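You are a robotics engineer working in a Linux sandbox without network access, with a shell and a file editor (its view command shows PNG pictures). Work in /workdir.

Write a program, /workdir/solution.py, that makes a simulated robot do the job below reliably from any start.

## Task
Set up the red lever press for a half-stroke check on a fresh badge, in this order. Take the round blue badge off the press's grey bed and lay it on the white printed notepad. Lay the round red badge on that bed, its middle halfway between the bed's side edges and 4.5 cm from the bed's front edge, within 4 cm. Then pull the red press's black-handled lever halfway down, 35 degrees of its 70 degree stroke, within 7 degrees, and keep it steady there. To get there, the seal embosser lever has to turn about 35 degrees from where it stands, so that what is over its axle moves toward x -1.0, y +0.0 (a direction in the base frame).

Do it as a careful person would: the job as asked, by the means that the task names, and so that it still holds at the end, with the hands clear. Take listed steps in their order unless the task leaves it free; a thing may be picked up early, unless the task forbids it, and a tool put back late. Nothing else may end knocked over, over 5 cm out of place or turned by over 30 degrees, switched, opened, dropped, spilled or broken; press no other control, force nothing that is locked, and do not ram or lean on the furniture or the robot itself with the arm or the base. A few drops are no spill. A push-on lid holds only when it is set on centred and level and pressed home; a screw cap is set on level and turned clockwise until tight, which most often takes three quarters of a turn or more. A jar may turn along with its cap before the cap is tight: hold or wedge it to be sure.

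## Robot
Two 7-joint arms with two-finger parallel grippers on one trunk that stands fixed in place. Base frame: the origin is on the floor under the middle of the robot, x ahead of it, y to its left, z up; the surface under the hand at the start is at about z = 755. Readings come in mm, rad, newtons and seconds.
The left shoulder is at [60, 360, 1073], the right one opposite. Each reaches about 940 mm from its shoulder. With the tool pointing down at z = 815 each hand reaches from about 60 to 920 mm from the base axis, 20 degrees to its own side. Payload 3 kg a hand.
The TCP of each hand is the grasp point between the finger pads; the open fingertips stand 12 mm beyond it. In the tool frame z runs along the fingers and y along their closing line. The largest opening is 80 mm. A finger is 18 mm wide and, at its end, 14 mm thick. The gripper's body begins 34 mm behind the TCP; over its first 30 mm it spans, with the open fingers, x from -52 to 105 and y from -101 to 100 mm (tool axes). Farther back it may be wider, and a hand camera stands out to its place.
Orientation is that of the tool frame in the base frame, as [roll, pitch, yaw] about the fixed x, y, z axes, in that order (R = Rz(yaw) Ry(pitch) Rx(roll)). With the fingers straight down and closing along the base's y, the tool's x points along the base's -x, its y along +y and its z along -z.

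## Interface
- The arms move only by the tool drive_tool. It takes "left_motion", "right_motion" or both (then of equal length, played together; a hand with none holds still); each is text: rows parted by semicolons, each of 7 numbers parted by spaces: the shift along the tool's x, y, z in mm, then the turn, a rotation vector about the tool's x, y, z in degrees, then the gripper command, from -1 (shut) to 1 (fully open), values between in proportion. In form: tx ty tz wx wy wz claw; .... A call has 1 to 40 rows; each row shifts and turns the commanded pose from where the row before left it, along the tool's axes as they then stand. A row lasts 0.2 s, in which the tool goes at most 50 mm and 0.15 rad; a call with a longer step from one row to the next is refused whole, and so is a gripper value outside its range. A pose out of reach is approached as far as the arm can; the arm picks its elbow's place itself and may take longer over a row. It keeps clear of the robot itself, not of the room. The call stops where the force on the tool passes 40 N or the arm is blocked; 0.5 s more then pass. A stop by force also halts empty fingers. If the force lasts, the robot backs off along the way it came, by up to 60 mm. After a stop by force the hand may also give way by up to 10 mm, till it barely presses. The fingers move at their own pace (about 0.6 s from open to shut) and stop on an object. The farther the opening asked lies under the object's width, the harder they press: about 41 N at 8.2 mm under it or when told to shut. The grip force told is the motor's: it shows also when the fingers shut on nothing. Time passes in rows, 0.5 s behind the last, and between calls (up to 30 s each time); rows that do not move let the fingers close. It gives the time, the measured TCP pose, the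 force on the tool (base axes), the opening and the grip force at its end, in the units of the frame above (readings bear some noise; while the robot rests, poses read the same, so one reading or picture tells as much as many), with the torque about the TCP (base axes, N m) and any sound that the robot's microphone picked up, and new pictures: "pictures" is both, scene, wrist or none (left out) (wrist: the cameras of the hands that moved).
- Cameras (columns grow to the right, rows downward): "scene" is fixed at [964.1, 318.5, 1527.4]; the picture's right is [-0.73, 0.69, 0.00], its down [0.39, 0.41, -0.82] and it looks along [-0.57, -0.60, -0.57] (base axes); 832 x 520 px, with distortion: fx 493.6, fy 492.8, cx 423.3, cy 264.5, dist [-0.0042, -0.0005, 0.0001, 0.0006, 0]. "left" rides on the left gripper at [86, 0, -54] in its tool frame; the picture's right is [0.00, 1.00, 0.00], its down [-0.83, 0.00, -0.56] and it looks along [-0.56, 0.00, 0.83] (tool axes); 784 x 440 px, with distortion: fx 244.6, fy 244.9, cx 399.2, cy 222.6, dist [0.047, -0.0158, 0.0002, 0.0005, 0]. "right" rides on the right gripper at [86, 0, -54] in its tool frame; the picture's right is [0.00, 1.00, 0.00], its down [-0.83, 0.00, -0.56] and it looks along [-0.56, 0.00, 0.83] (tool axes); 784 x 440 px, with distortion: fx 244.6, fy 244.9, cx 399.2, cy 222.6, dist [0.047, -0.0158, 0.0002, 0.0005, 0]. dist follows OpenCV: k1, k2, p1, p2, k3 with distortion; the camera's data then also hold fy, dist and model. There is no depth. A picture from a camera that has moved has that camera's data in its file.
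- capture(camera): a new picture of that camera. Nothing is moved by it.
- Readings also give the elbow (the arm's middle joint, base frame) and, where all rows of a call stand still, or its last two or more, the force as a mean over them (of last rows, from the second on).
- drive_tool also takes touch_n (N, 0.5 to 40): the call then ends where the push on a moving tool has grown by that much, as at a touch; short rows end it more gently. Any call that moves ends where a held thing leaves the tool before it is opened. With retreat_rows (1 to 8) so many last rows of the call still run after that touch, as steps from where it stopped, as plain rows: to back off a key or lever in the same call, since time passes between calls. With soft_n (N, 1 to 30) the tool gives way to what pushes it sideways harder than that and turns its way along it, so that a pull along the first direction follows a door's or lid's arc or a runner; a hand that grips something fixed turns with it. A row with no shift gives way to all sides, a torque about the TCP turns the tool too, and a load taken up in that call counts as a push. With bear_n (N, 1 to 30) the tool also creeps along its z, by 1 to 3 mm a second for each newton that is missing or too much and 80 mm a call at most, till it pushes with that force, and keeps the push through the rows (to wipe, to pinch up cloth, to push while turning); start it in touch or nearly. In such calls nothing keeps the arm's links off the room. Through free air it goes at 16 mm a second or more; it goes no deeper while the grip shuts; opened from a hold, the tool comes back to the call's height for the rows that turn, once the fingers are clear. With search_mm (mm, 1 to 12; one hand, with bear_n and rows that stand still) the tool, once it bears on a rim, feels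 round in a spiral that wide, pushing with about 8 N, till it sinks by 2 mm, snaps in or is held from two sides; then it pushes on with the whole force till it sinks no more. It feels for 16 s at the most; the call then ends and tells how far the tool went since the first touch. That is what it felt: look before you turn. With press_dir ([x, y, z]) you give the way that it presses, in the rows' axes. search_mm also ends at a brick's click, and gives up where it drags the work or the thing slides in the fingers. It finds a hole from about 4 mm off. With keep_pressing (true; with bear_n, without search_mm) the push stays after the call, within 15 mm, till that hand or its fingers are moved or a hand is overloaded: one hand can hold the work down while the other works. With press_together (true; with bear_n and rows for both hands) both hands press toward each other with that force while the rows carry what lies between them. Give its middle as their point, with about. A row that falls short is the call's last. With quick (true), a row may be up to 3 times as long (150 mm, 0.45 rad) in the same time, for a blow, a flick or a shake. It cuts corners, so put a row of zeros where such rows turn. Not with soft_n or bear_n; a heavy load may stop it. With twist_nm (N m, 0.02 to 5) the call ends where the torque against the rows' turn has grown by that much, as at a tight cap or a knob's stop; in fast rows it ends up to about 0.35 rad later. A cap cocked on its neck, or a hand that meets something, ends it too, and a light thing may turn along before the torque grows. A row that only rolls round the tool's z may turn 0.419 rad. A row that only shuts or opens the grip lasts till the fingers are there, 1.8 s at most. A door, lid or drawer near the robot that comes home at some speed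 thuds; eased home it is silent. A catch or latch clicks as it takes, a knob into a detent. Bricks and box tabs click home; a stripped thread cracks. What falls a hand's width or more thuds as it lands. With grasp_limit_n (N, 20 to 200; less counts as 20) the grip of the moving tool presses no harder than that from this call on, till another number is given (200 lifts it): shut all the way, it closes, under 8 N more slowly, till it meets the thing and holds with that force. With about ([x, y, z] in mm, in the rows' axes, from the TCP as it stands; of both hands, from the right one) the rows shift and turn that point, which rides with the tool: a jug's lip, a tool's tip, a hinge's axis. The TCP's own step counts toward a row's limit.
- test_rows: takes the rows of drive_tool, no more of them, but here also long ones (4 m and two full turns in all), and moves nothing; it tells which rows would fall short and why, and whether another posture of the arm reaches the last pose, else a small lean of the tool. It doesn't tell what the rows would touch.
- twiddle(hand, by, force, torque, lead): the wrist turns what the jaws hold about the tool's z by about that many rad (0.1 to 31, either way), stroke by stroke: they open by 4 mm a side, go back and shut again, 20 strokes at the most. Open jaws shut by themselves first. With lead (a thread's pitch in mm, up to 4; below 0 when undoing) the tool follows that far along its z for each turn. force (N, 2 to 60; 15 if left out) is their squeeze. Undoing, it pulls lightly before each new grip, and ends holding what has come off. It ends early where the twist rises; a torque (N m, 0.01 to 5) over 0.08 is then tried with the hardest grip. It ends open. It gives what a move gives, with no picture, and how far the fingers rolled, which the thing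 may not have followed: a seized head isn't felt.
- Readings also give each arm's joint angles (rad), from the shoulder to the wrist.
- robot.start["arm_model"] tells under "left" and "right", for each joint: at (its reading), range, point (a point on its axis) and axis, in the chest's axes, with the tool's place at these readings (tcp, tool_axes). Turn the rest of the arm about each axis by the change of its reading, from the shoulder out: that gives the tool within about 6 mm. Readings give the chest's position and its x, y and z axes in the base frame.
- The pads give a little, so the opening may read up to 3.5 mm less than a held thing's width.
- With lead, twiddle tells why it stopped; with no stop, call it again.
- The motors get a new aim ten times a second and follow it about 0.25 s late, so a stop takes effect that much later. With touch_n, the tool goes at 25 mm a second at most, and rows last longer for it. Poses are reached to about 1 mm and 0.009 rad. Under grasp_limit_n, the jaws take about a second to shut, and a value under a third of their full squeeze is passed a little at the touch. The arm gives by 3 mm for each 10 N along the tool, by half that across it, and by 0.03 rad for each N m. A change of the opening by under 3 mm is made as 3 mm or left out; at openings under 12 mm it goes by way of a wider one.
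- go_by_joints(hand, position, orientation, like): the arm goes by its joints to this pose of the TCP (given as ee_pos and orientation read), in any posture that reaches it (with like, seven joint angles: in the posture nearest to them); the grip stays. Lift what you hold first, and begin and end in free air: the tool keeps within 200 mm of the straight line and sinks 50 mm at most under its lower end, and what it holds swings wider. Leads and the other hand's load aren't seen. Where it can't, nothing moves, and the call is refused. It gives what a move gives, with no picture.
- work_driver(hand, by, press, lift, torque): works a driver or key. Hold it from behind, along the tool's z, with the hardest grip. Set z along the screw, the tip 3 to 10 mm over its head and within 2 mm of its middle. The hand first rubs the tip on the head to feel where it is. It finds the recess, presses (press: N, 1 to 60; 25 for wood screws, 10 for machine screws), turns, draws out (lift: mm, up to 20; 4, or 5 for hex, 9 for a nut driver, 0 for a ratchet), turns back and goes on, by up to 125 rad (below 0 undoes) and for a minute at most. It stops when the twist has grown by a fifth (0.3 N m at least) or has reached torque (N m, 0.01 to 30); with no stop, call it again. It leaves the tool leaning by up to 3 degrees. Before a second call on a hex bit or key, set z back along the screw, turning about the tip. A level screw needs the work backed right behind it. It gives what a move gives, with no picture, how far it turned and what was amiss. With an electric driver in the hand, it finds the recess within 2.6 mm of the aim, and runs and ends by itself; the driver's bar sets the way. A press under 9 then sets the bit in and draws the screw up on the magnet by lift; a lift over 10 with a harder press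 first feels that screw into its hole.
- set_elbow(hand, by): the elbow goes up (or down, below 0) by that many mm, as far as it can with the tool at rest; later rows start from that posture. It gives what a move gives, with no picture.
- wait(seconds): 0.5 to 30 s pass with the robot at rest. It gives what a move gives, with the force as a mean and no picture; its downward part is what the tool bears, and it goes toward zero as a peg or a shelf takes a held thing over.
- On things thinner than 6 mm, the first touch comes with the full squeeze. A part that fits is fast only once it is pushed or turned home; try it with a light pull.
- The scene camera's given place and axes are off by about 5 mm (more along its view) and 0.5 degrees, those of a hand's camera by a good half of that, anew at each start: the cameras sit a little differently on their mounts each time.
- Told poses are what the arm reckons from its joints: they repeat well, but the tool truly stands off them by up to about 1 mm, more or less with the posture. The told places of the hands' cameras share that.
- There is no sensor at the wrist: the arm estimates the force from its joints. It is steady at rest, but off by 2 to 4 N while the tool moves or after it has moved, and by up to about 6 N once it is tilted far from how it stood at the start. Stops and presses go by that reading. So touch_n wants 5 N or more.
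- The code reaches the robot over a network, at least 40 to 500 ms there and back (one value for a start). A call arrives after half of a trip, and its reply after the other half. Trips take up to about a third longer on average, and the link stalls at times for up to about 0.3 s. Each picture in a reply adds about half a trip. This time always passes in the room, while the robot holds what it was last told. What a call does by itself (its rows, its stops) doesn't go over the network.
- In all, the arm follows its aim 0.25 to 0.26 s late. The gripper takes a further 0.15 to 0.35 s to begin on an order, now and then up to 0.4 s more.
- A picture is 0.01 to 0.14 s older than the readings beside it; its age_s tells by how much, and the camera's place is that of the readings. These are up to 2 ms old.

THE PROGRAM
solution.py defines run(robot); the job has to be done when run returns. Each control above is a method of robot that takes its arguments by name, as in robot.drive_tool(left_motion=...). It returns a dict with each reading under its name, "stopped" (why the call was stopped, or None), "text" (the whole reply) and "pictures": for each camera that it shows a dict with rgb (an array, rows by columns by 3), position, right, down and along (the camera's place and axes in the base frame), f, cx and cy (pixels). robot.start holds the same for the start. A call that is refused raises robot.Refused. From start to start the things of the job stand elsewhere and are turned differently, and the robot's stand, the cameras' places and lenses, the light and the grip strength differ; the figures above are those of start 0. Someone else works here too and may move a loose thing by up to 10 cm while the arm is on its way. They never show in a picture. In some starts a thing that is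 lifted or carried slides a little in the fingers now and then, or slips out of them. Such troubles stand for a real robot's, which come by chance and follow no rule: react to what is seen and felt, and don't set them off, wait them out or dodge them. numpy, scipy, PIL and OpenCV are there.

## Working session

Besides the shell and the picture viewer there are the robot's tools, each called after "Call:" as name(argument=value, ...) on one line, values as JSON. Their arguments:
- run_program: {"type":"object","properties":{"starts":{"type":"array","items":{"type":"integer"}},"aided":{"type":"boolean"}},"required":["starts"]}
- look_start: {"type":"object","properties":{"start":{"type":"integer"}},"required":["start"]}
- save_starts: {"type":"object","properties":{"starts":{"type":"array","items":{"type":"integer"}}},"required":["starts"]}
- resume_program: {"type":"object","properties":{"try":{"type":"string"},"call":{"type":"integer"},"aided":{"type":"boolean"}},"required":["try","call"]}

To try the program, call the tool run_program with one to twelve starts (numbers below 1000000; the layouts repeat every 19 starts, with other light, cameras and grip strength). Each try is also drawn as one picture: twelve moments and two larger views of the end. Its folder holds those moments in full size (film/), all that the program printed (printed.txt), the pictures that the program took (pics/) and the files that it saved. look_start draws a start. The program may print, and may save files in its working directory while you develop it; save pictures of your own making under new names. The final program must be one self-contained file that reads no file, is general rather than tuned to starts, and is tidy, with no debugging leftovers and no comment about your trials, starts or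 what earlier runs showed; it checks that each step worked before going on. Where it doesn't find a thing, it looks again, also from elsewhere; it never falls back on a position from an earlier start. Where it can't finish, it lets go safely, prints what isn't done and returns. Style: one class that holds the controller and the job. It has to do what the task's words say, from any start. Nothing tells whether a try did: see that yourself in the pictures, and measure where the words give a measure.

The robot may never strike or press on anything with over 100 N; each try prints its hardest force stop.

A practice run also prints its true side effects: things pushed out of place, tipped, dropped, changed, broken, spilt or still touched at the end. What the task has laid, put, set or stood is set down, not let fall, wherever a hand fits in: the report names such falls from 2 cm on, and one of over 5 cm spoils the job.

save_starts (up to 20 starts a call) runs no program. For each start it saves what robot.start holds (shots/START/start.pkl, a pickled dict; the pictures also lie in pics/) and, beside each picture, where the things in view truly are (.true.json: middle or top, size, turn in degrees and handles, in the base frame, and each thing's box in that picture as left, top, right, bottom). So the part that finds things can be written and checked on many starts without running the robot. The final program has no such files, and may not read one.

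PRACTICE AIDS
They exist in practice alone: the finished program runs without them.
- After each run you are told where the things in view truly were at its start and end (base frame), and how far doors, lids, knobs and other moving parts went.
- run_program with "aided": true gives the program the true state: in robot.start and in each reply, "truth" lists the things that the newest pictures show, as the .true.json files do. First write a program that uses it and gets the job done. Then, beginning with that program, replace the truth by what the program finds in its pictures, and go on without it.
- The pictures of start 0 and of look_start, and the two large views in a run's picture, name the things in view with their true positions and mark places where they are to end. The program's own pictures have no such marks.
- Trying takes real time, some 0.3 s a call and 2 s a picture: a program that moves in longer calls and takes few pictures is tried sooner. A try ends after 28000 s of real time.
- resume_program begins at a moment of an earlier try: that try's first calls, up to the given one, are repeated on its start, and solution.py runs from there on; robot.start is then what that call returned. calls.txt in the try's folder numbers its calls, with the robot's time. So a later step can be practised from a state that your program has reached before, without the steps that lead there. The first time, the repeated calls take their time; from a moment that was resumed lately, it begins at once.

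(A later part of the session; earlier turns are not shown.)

View /workdir/v/scene_0.png

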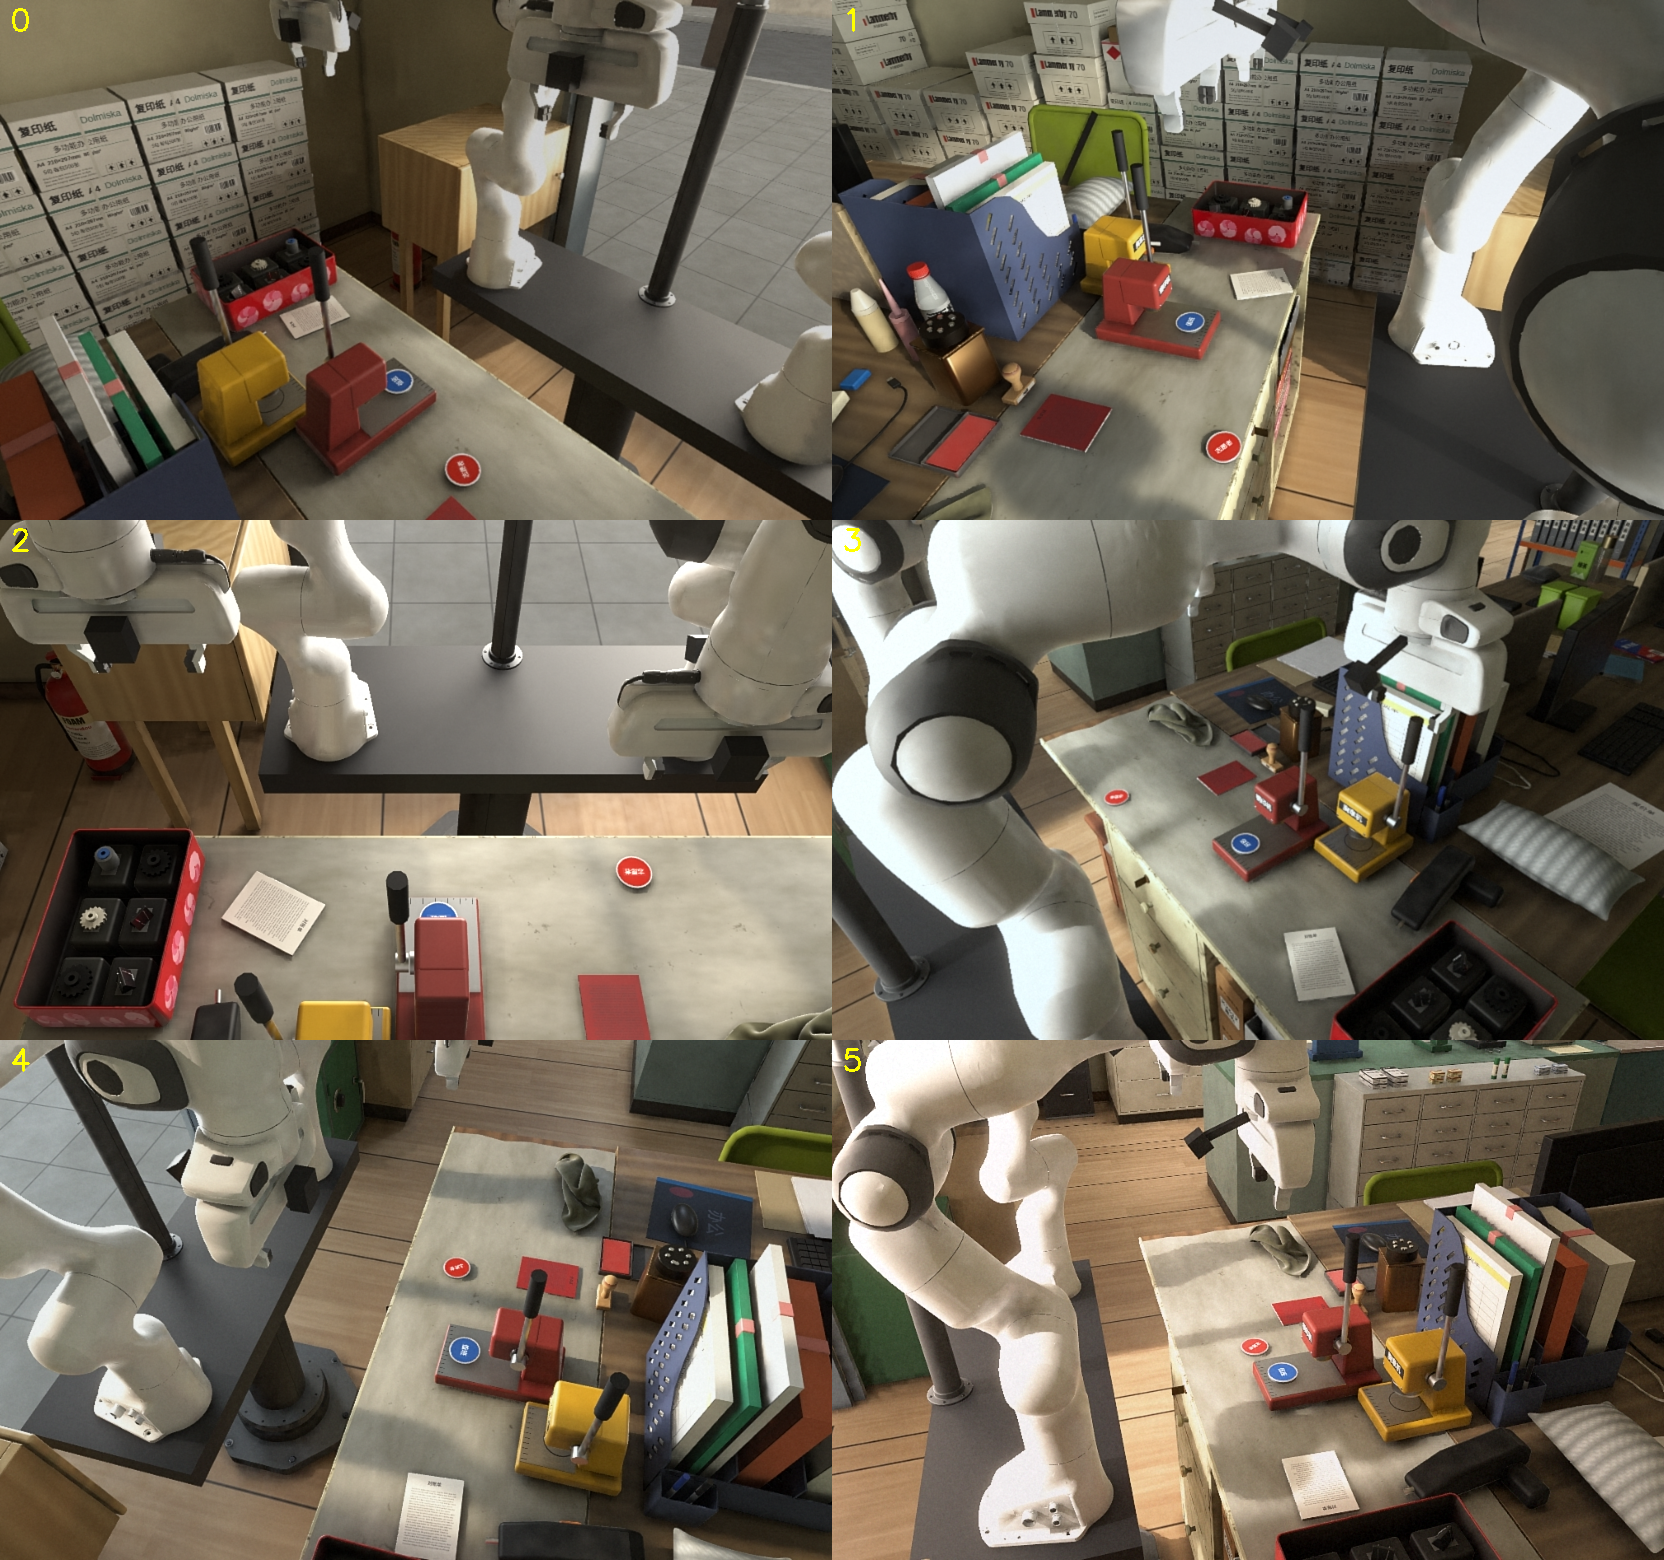

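View /workdir/v/left_0.png

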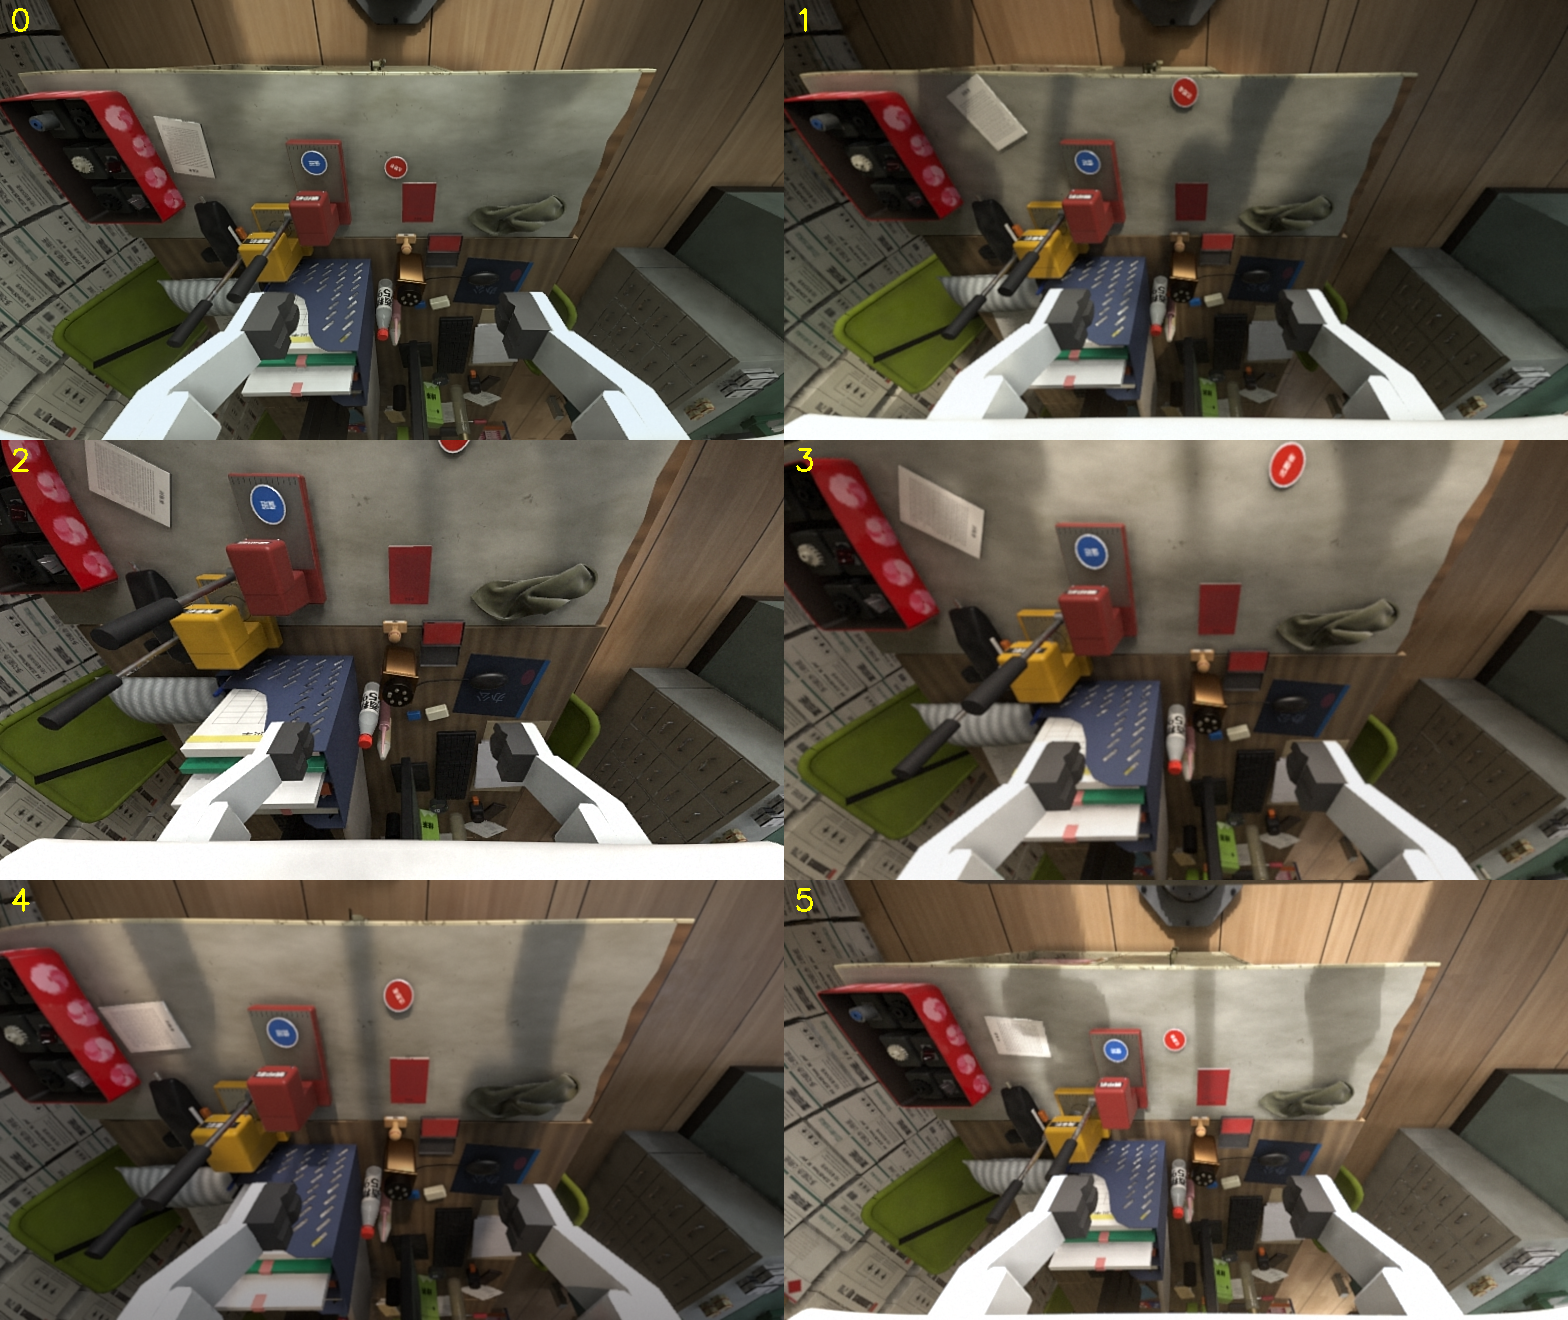

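View /workdir/v/right_0.png

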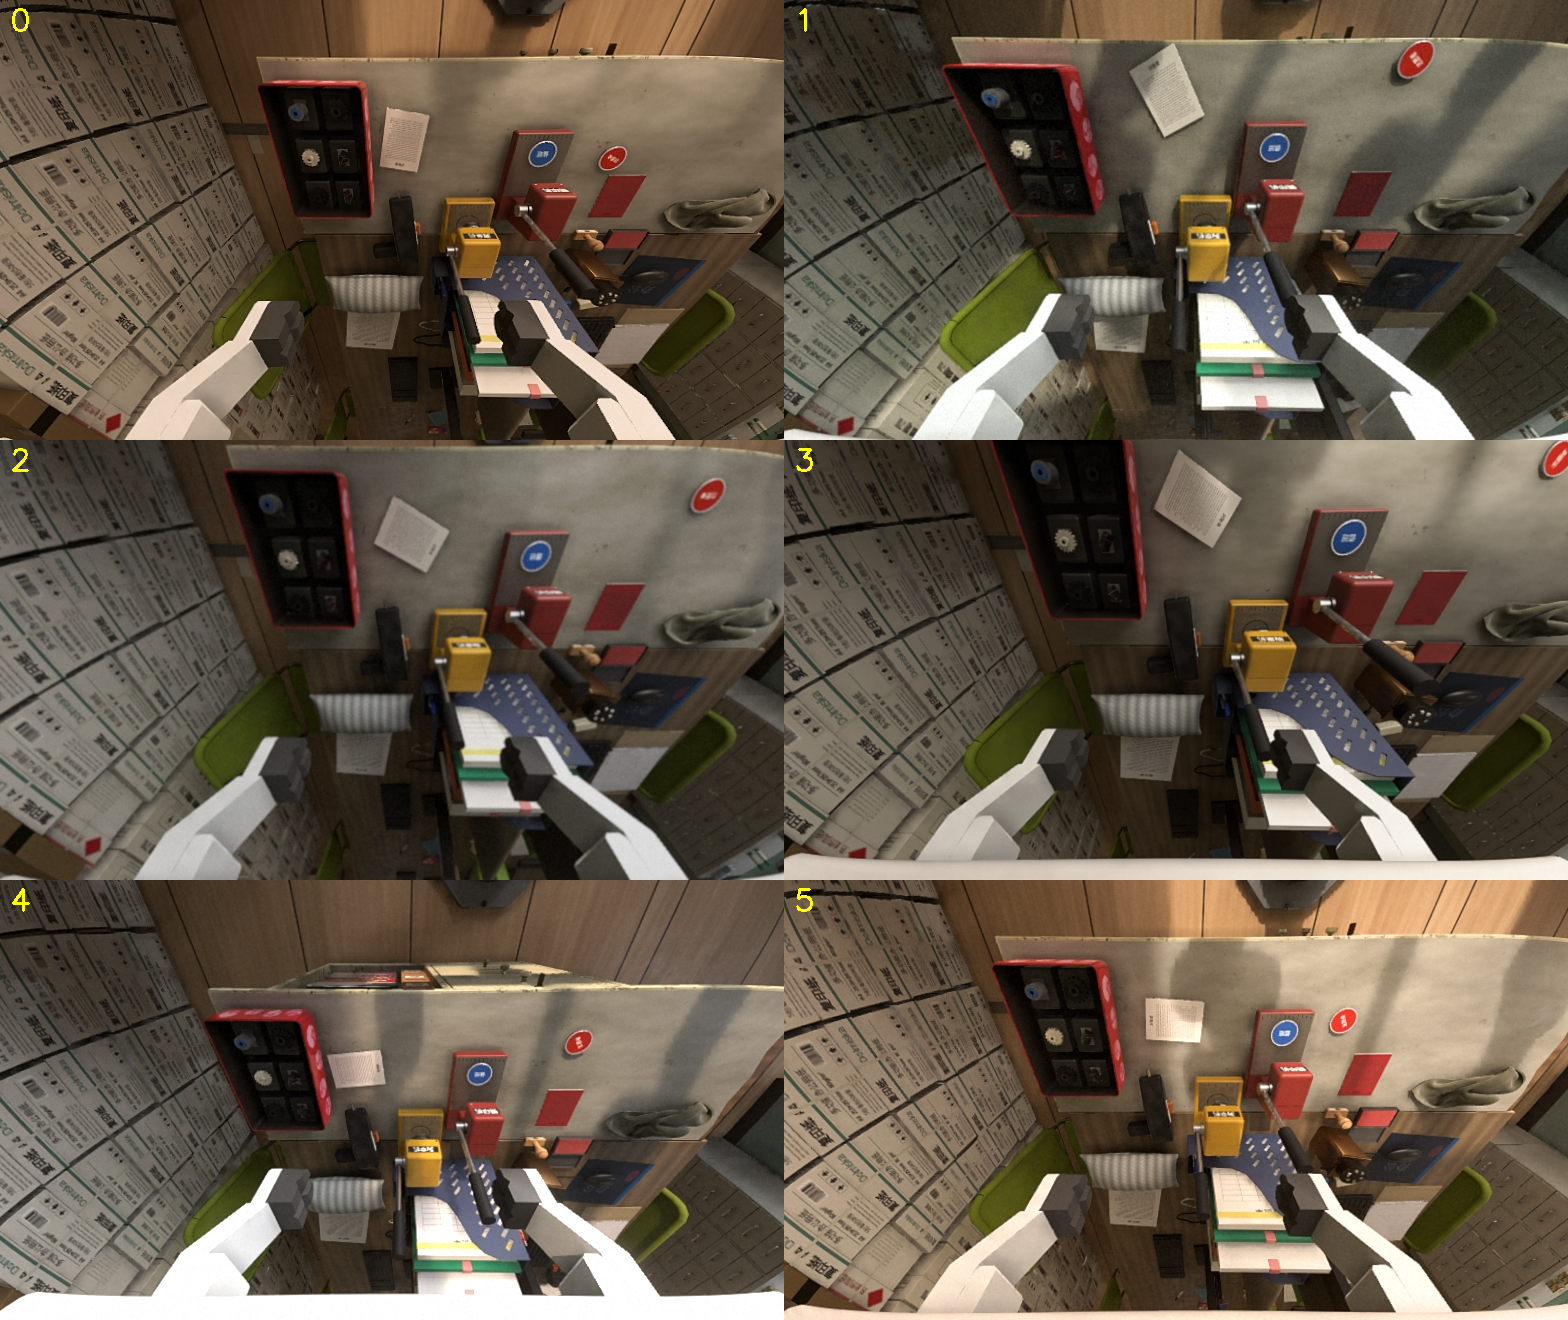

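```bash
cd /workdir; cat > geo.py <<'EOF'
import numpy as np, cv2, pickle, json
def load(s): return pickle.load(open(f'shots/{s}/start.pkl','rb'))
def truth(s):
    T={}
    for c in ['scene','left','right']:
        for t in json.load(open(f'shots/{s}/pics/000_{c}.true.json'))['things']: T[t['name']]=t
    return T
def proj(p,P):
    P=np.atleast_2d(np.asarray(P,float))-np.asarray(p['position'])
    x=P@np.asarray(p['right']);y=P@np.asarray(p['down']);z=P@np.asarray(p['along'])
    x=x/z;y=y/z;k1,k2,p1,p2,k3=p['dist'];r=x*x+y*y;g=1+k1*r+k2*r*r+k3*r**3
    xd=x*g+2*p1*x*y+p2*(r+2*x*x);yd=y*g+p1*(r+2*y*y)+2*p2*x*y
    return np.stack([p['f']*xd+p['cx'],p['fy']*yd+p['cy']],-1)
def ray(p,uv):
    K=np.array([[p['f'],0,p['cx']],[0,p['fy'],p['cy']],[0,0,1]])
    n=cv2.undistortPoints(np.asarray(uv,float).reshape(-1,1,2),K,np.asarray(p['dist'],float)).reshape(-1,2)
    d=n[:,:1]*np.asarray(p['right'])+n[:,1:]*np.asarray(p['down'])+np.asarray(p['along'])
    return d/np.linalg.norm(d,axis=1,keepdims=True)
def hit(p,uv,axis,val):
    d=ray(p,uv);o=np.asarray(p['position']);t=(val-o[axis])/d[:,axis]
    return o+d*t[:,None]
EOF
python3 -c "
from geo import *
out=[]
for s in [1,5,9,8,12,15]:
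    p=load(s)['pictures']['scene'];T=truth(s)
    pv=np.array(T['seal embosser lever']['pivot'])
    c=proj(p,pv+[-20,30,30])[0].astype(int)
    im=cv2.copyMakeBorder(p['rgb'][...,::-1],200,200,200,200,0)[c[1]+200-140:c[1]+200+140,c[0]+200-120:c[0]+200+120]
    out.append(cv2.resize(im,None,fx=2.3,fy=2.3,interpolation=cv2.INTER_CUBIC))
cv2.imwrite('v/press.png',np.vstack([np.hstack(out[:3]),np.hstack(out[3:])]))
"
```

```text
(no output)
```

View /workdir/v/press.png

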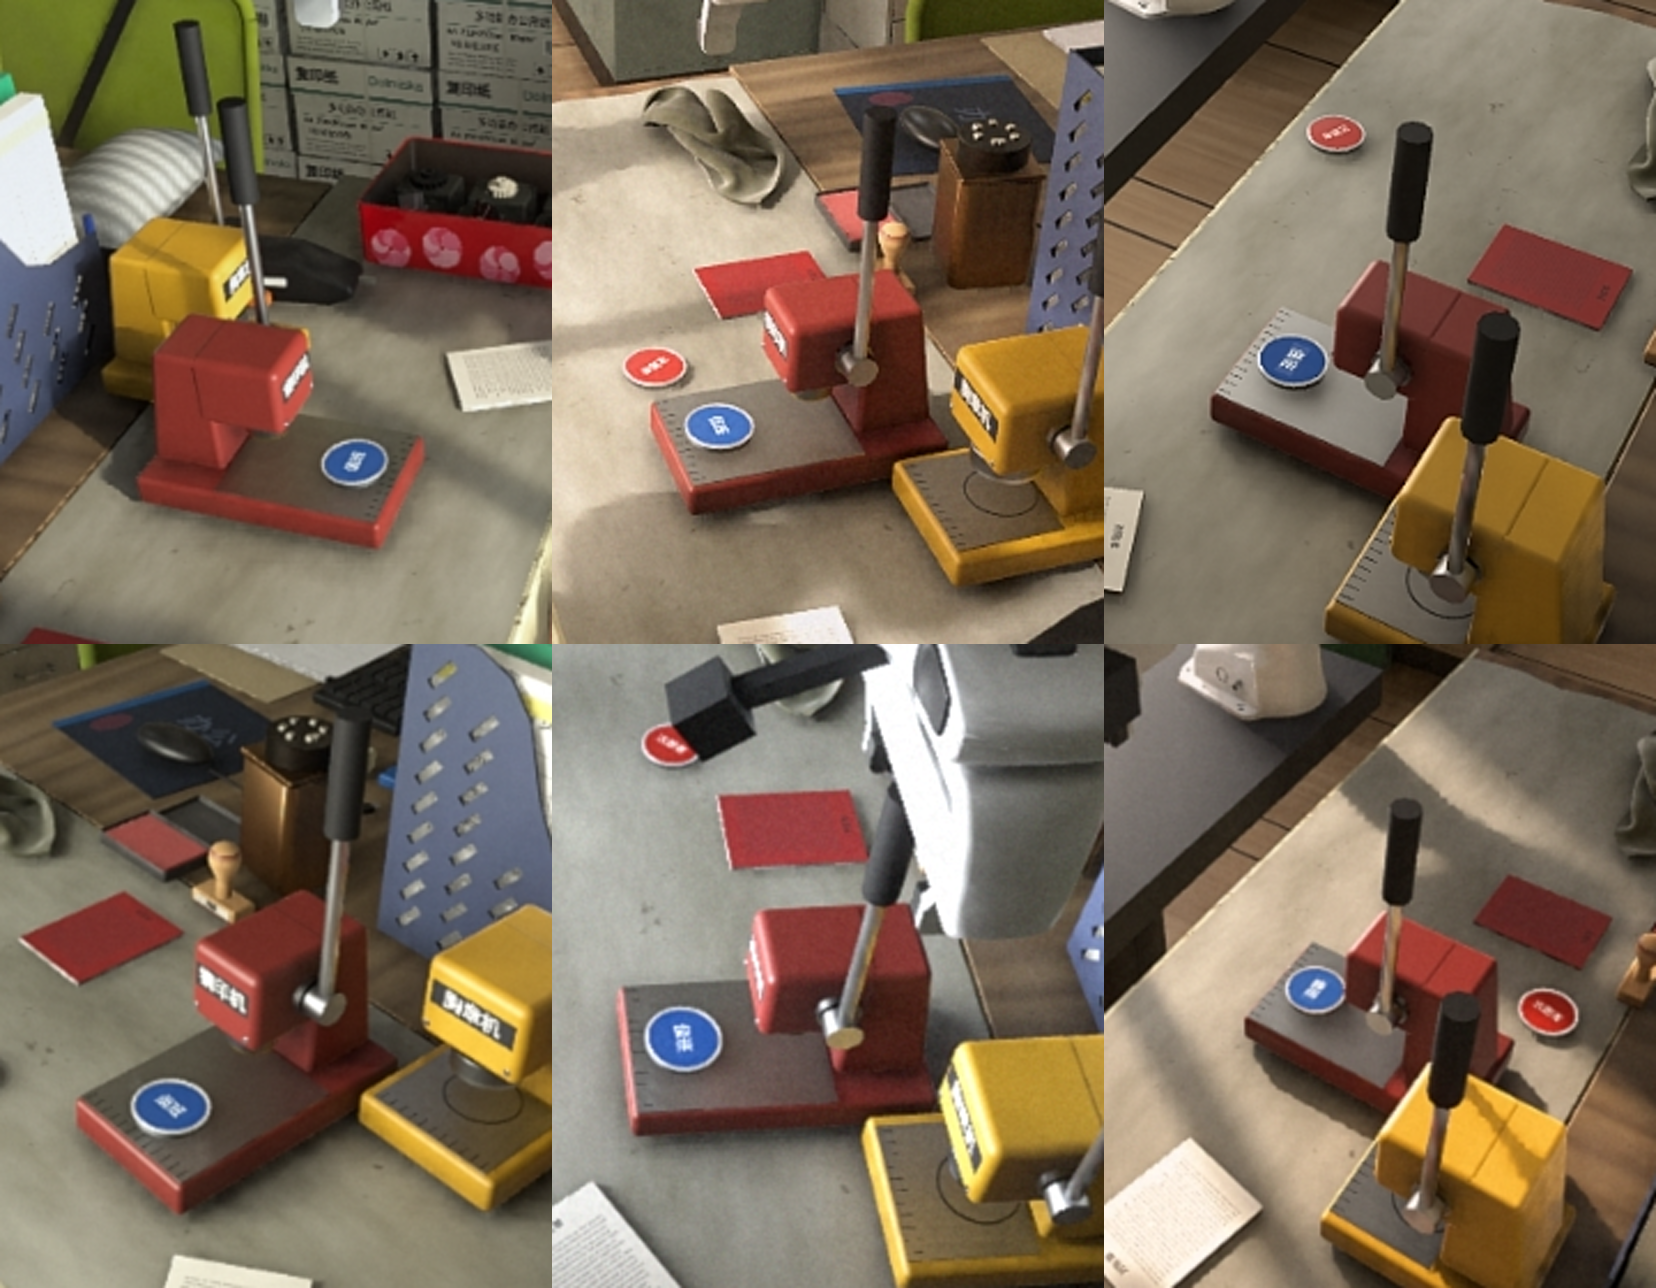

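```bash
cd /workdir; cat >> geo.py <<'EOF'
def rect(p,org,eu,ev,nu,nv,res):
    u,v=np.meshgrid(np.arange(nu)*res,np.arange(nv)*res)
    P=np.asarray(org,float)+u.reshape(-1,1)*np.asarray(eu,float)+v.reshape(-1,1)*np.asarray(ev,float)
    m=proj(p,P).reshape(nv,nu,2).astype(np.float32)
    return cv2.remap(np.ascontiguousarray(p['rgb'][...,::-1]),m[...,0],m[...,1],cv2.INTER_CUBIC)
def grid(im,u0,v0,res,step=50,su=1,sv=1):
    im=im.copy();h,w=im.shape[:2]
    for k in range(-1000,1500,step):
        x=int(round(su*(k-u0)/res)); y=int(round(sv*(k-v0)/res))
        if 0<=x<w: cv2.line(im,(x,0),(x,h),(0,255,0),1); cv2.putText(im,str(k),(x+2,12),0,.4,(0,255,255))
        if 0<=y<h: cv2.line(im,(0,y),(w,y),(0,255,0),1); cv2.putText(im,str(k),(2,y-2),0,.4,(0,255,255))
    return im
EOF
python3 -c "
from geo import *
rows=[]
o=[]
for s,c in [(12,'scene'),(4,'scene'),(2,'left')]:
    p=load(s)['pictures'][c];T=truth(s)
    b=np.array(T['seal embosser bed']['top'])
    o.append(grid(rect(p,b+[-120,110,0],[1,0,0],[0,-1,0],560,440,.5),-120,110,.5,50,1,-1))
rows.append(np.hstack(o))
o=[]
for s,yy in [(12,-37),(5,-37),(5,-54)]:
    p=load(s)['pictures']['scene'];T=truth(s)
    b=np.array(T['seal embosser bed']['top']);b[2]=0
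    o.append(grid(rect(p,b+[-120,yy,1160],[1,0,0],[0,0,-1],560,840,.5),-120,1160,.5,50,1,-1))
rows.append(np.hstack(o))
cv2.imwrite('v/press.png',np.vstack(rows))
"
```

```text
(no output)
```

View /workdir/v/press.png

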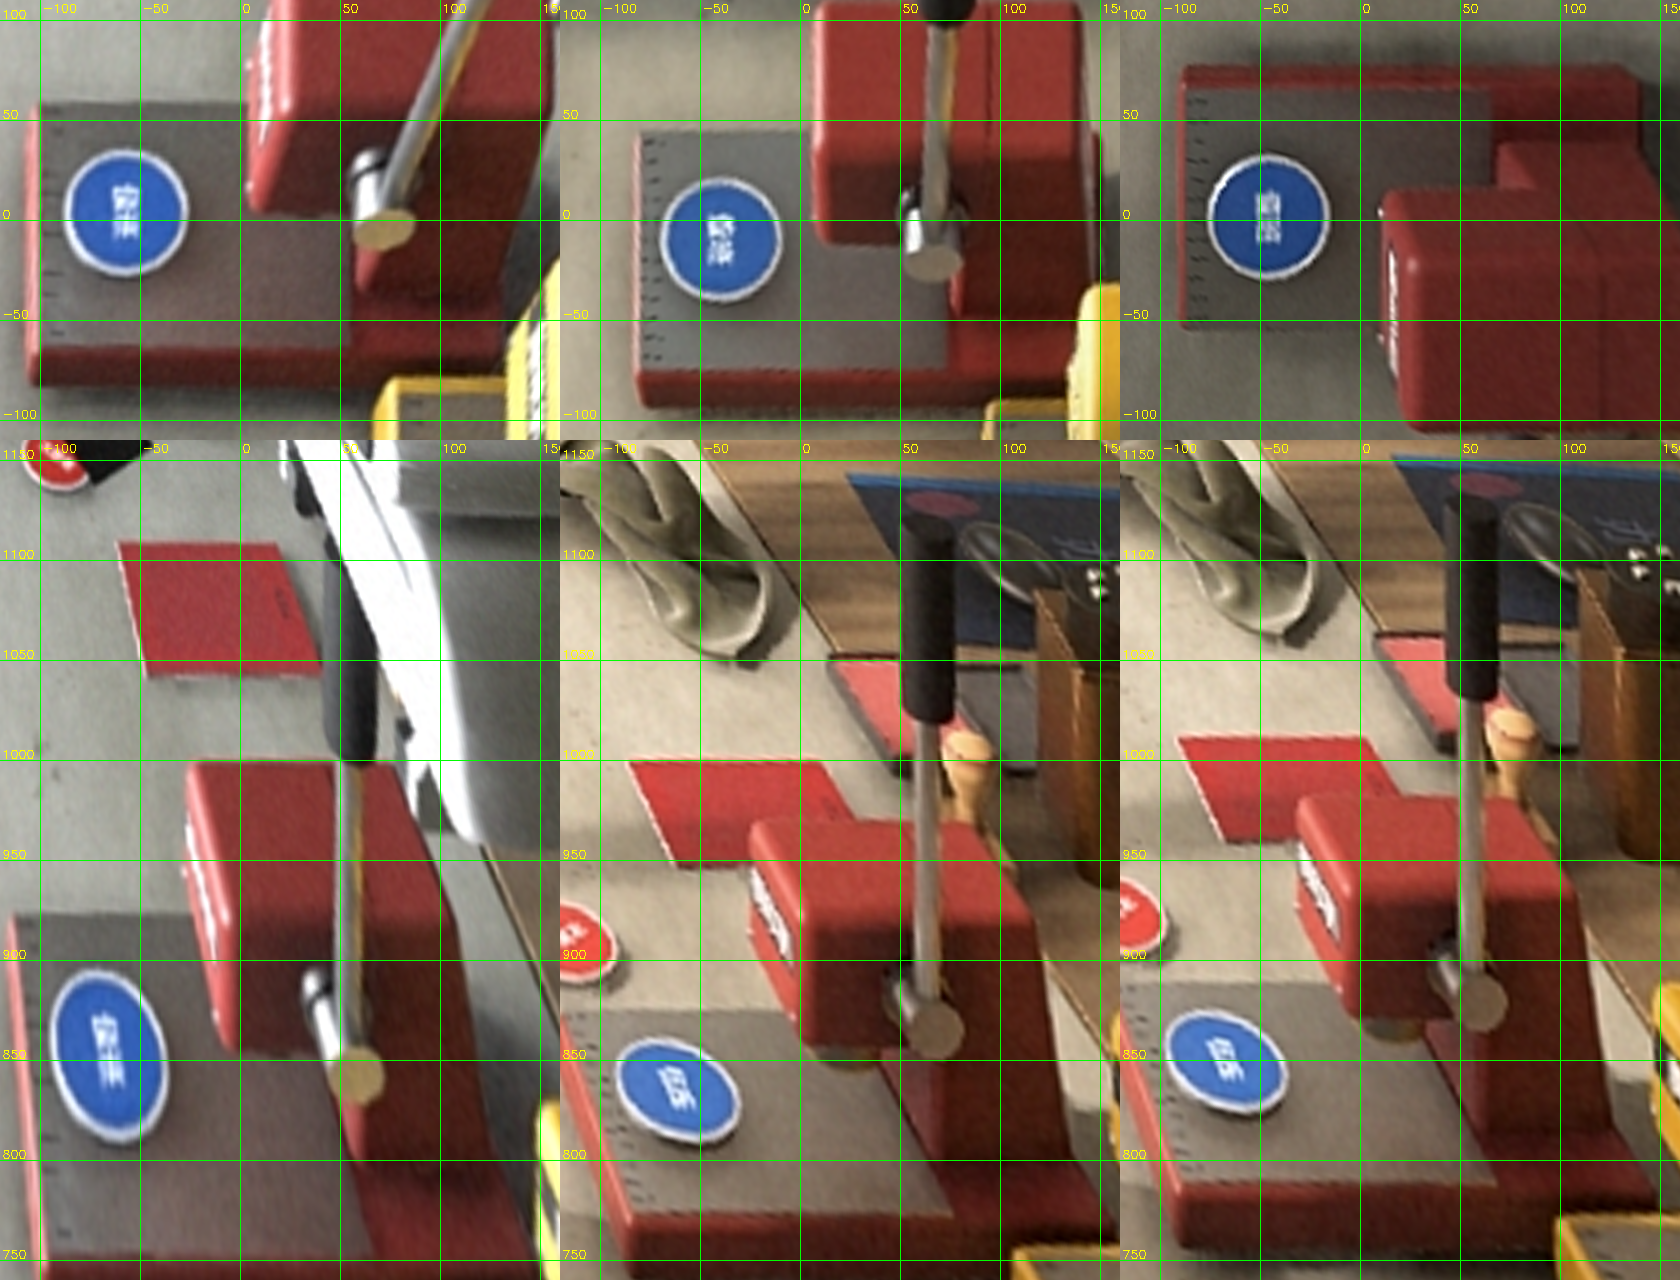

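```bash
cd /workdir; python3 -c "
from geo import *
o=[]
for s,h in [(5,'right'),(9,'right'),(10,'right')]:
    d=load(s);p=d['pictures']['scene']
    t=np.array(d[h+'_ee_pos'])
    o.append(grid(rect(p,t+[-150,0,260],[1,0,0],[0,0,-1],540,620,.5),-150,260,.5,50,1,-1))
r=[np.hstack(o)];o=[]
for s,h in [(0,'left'),(2,'right'),(13,'right')]:
    d=load(s);p=d['pictures']['scene']
    t=np.array(d[h+'_ee_pos'])
    o.append(grid(rect(p,t+[40,-135,200],[0,1,0],[0,0,-1],540,520,.5),-135,200,.5,50,1,-1))
r.append(np.hstack(o))
cv2.imwrite('v/hand.png',np.vstack(r))
for s in range(19):
    d=load(s)
    from scipy.spatial.transform import Rotation as Ro
    for h in ['left','right']:
        R=Ro.from_euler('xyz',d[h+'_orientation']).as_matrix();p=d['pictures'][h]
        print(s,h,np.round(R.T@(p['position']-d[h+'_ee_pos'])),np.round(R.T@p['along'],2),p['f'],p['cx'],p['cy'],p['rgb'].shape,end=' | ')
    print()
"
```

```text
0 left [ 87.   0. -54.] [-0.56 -0.    0.83] 244.6 399.2 222.6 (440, 784, 3) | 0 right [ 86.  -1. -53.] [-0.56  0.    0.83] 244.6 399.2 222.6 (440, 784, 3) | 
1 left [ 86.   0. -55.] [-0.56  0.    0.83] 244.6 399.2 222.6 (440, 784, 3) | 1 right [ 87.  -1. -54.] [-0.56  0.    0.83] 244.6 399.2 222.6 (440, 784, 3) | 
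2 left [ 87.  -0. -54.] [-0.56 -0.    0.83] 244.6 399.2 222.6 (440, 784, 3) | 2 right [ 86.  -1. -53.] [-0.56 -0.    0.83] 244.6 399.2 222.6 (440, 784, 3) | 
3 left [ 86.   0. -54.] [-0.56 -0.    0.83] 244.6 399.2 222.6 (440, 784, 3) | 3 right [ 87.  -0. -53.] [-0.56 -0.    0.83] 244.6 399.2 222.6 (440, 784, 3) | 
4 left [ 87.  -0. -54.] [-0.56 -0.    0.83] 244.6 399.2 222.6 (440, 784, 3) | 4 right [ 85.  -0. -53.] [-0.56 -0.    0.83] 244.6 399.2 222.6 (440, 784, 3) | 
5 left [ 86.  -0. -54.] [-0.56  0.    0.83] 244.6 399.2 222.6 (440, 784, 3) | 5 right [ 87.   0. -54.] [-0.56  0.    0.83] 244.6 399.2 222.6 (440, 784, 3) | 
6 left [ 86.  -0. -54.] [-0.56 -0.    0.83] 244.6 399.2 222.6 (440, 784, 3) | 6 right [ 86.   0. -54.] [-0.56  0.    0.83] 244.6 399.2 222.6 (440, 784, 3) | 
7 left [ 86.   0. -54.] [-0.56 -0.    0.83] 244.6 399.2 222.6 (440, 784, 3) | 7 right [ 86.  -1. -54.] [-0.56 -0.    0.83] 244.6 399.2 222.6 (440, 784, 3) | 
8 left [ 86.   1. -54.] [-0.56 -0.    0.83] 244.6 399.2 222.6 (440, 784, 3) | 8 right [ 86.  -1. -53.] [-0.56 -0.    0.83] 244.6 399.2 222.6 (440, 784, 3) | 
9 left [ 86.   0. -54.] [-0.56  0.    0.83] 244.6 399.2 222.6 (440, 784, 3) | 9 right [ 86.  -1. -53.] [-0.56 -0.    0.83] 244.6 399.2 222.6 (440, 784, 3) | 
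10 left [ 86.   0. -54.] [-0.56 -0.    0.83] 244.6 399.2 222.6 (440, 784, 3) | 10 right [ 87.   0. -53.] [-0.56  0.    0.83] 244.6 399.2 222.6 (440, 784, 3) | 
11 left [ 87.   0. -54.] [-0.56  0.    0.83] 244.6 399.2 222.6 (440, 784, 3) | 11 right [ 86.  -1. -53.] [-0.56  0.    0.83] 244.6 399.2 222.6 (440, 784, 3) | 
12 left [ 86.  -0. -54.] [-0.56  0.    0.83] 244.6 399.2 222.6 (440, 784, 3) | 12 right [ 86.   1. -54.] [-0.56  0.    0.83] 244.6 399.2 222.6 (440, 784, 3) | 
13 left [ 86.   0. -54.] [-0.56 -0.    0.83] 244.6 399.2 222.6 (440, 784, 3) | 13 right [ 87.  -0. -53.] [-0.56 -0.    0.83] 244.6 399.2 222.6 (440, 784, 3) | 
14 left [ 86.  -0. -54.] [-0.56 -0.    0.83] 244.6 399.2 222.6 (440, 784, 3) | 14 right [ 86.  -0. -54.] [-0.56 -0.    0.83] 244.6 399.2 222.6 (440, 784, 3) | 
15 left [ 86.  -0. -54.] [-0.56 -0.    0.83] 244.6 399.2 222.6 (440, 784, 3) | 15 right [ 86.   0. -54.] [-0.56 -0.    0.83] 244.6 399.2 222.6 (440, 784, 3) | 
16 left [ 86.   0. -55.] [-0.56 -0.    0.83] 244.6 399.2 222.6 (440, 784, 3) | 16 right [ 87.  -0. -53.] [-0.56 -0.    0.83] 244.6 399.2 222.6 (440, 784, 3) | 
17 left [ 86.  -0. -54.] [-0.56 -0.    0.83] 244.6 399.2 222.6 (440, 784, 3) | 17 right [ 86.   0. -53.] [-0.56 -0.    0.83] 244.6 399.2 222.6 (440, 784, 3) | 
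18 left [ 86.   0. -54.] [-0.56 -0.    0.83] 244.6 399.2 222.6 (440, 784, 3) | 18 right [ 86.  -0. -53.] [-0.56  0.    0.83] 244.6 399.2 222.6 (440, 784, 3) | 
```

View /workdir/v/hand.png

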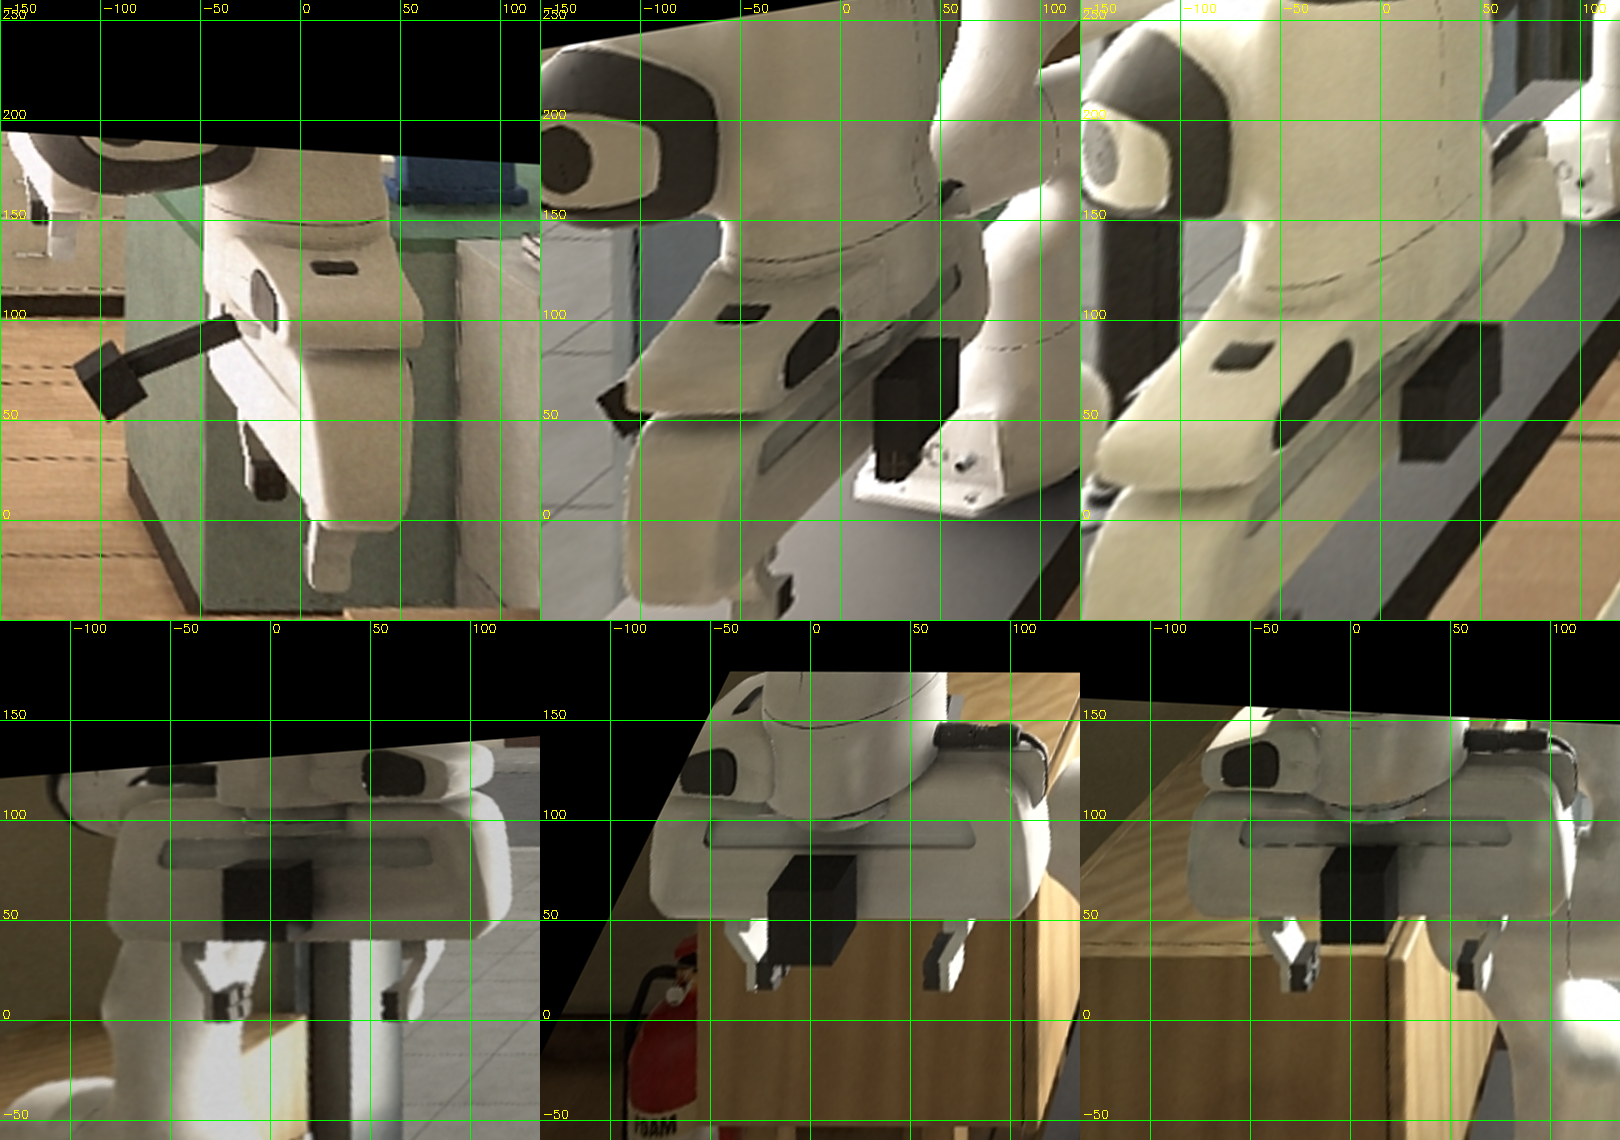

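```bash
cd /workdir; python3 -c "
from geo import *
from scipy.spatial.transform import Rotation as Ro
o=[]
for s in [0,2,4,5]:
    d=load(s);h='left';p=d['pictures'][h]
    print(s,d[h+'_gripper_width'],p['dist'],p['fy'],p['f'],p['cx'],p['cy'])
    R=Ro.from_euler('xyz',d[h+'_orientation']).as_matrix()
    im=np.ascontiguousarray(p['rgb'][...,::-1])
    for y in (-40,40):
        for x in (-9,9):
            for z in (12,-8):
                u=proj(p,d[h+'_ee_pos']+R@[x,y,z])[0]; cv2.circle(im,tuple(np.round(u).astype(int)),2,(0,255,0),-1)
    T=truth(s)
    for n in ['blue badge blank','red badge blank','pad of statements']:
        u=proj(p,T[n]['centre'])[0]; cv2.circle(im,tuple(np.round(u).astype(int)),2,(0,255,0),-1)
    o.append(im)
cv2.imwrite('v/a.png',np.vstack([np.hstack(o[:2]),np.hstack(o[2:])]))
"; cat shots/2/pics/000_left.json
```

```text
0 80.0 [ 0.047  -0.0158  0.0002  0.0005  0.    ] 244.9 244.6 399.2 222.6
2 80.1 [ 0.047  -0.0158  0.0002  0.0005  0.    ] 244.9 244.6 399.2 222.6
4 79.9 [ 0.047  -0.0158  0.0002  0.0005  0.    ] 244.9 244.6 399.2 222.6
5 80.0 [ 0.047  -0.0158  0.0002  0.0005  0.    ] 244.9 244.6 399.2 222.6
{"position": [476.3, 94.7, 1339.2], "right": [0.0003, 1.0, -0.0015], "down": [0.8273, 0.0006, 0.5617], "along": [0.5617, -0.0014, -0.8273], "f": 244.6, "cx": 399.2, "cy": 222.6, "fy": 244.9, "dist": [0.047, -0.0158, 0.0002, 0.0005, 0], "model": "radial", "age_s": 0.112}
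```

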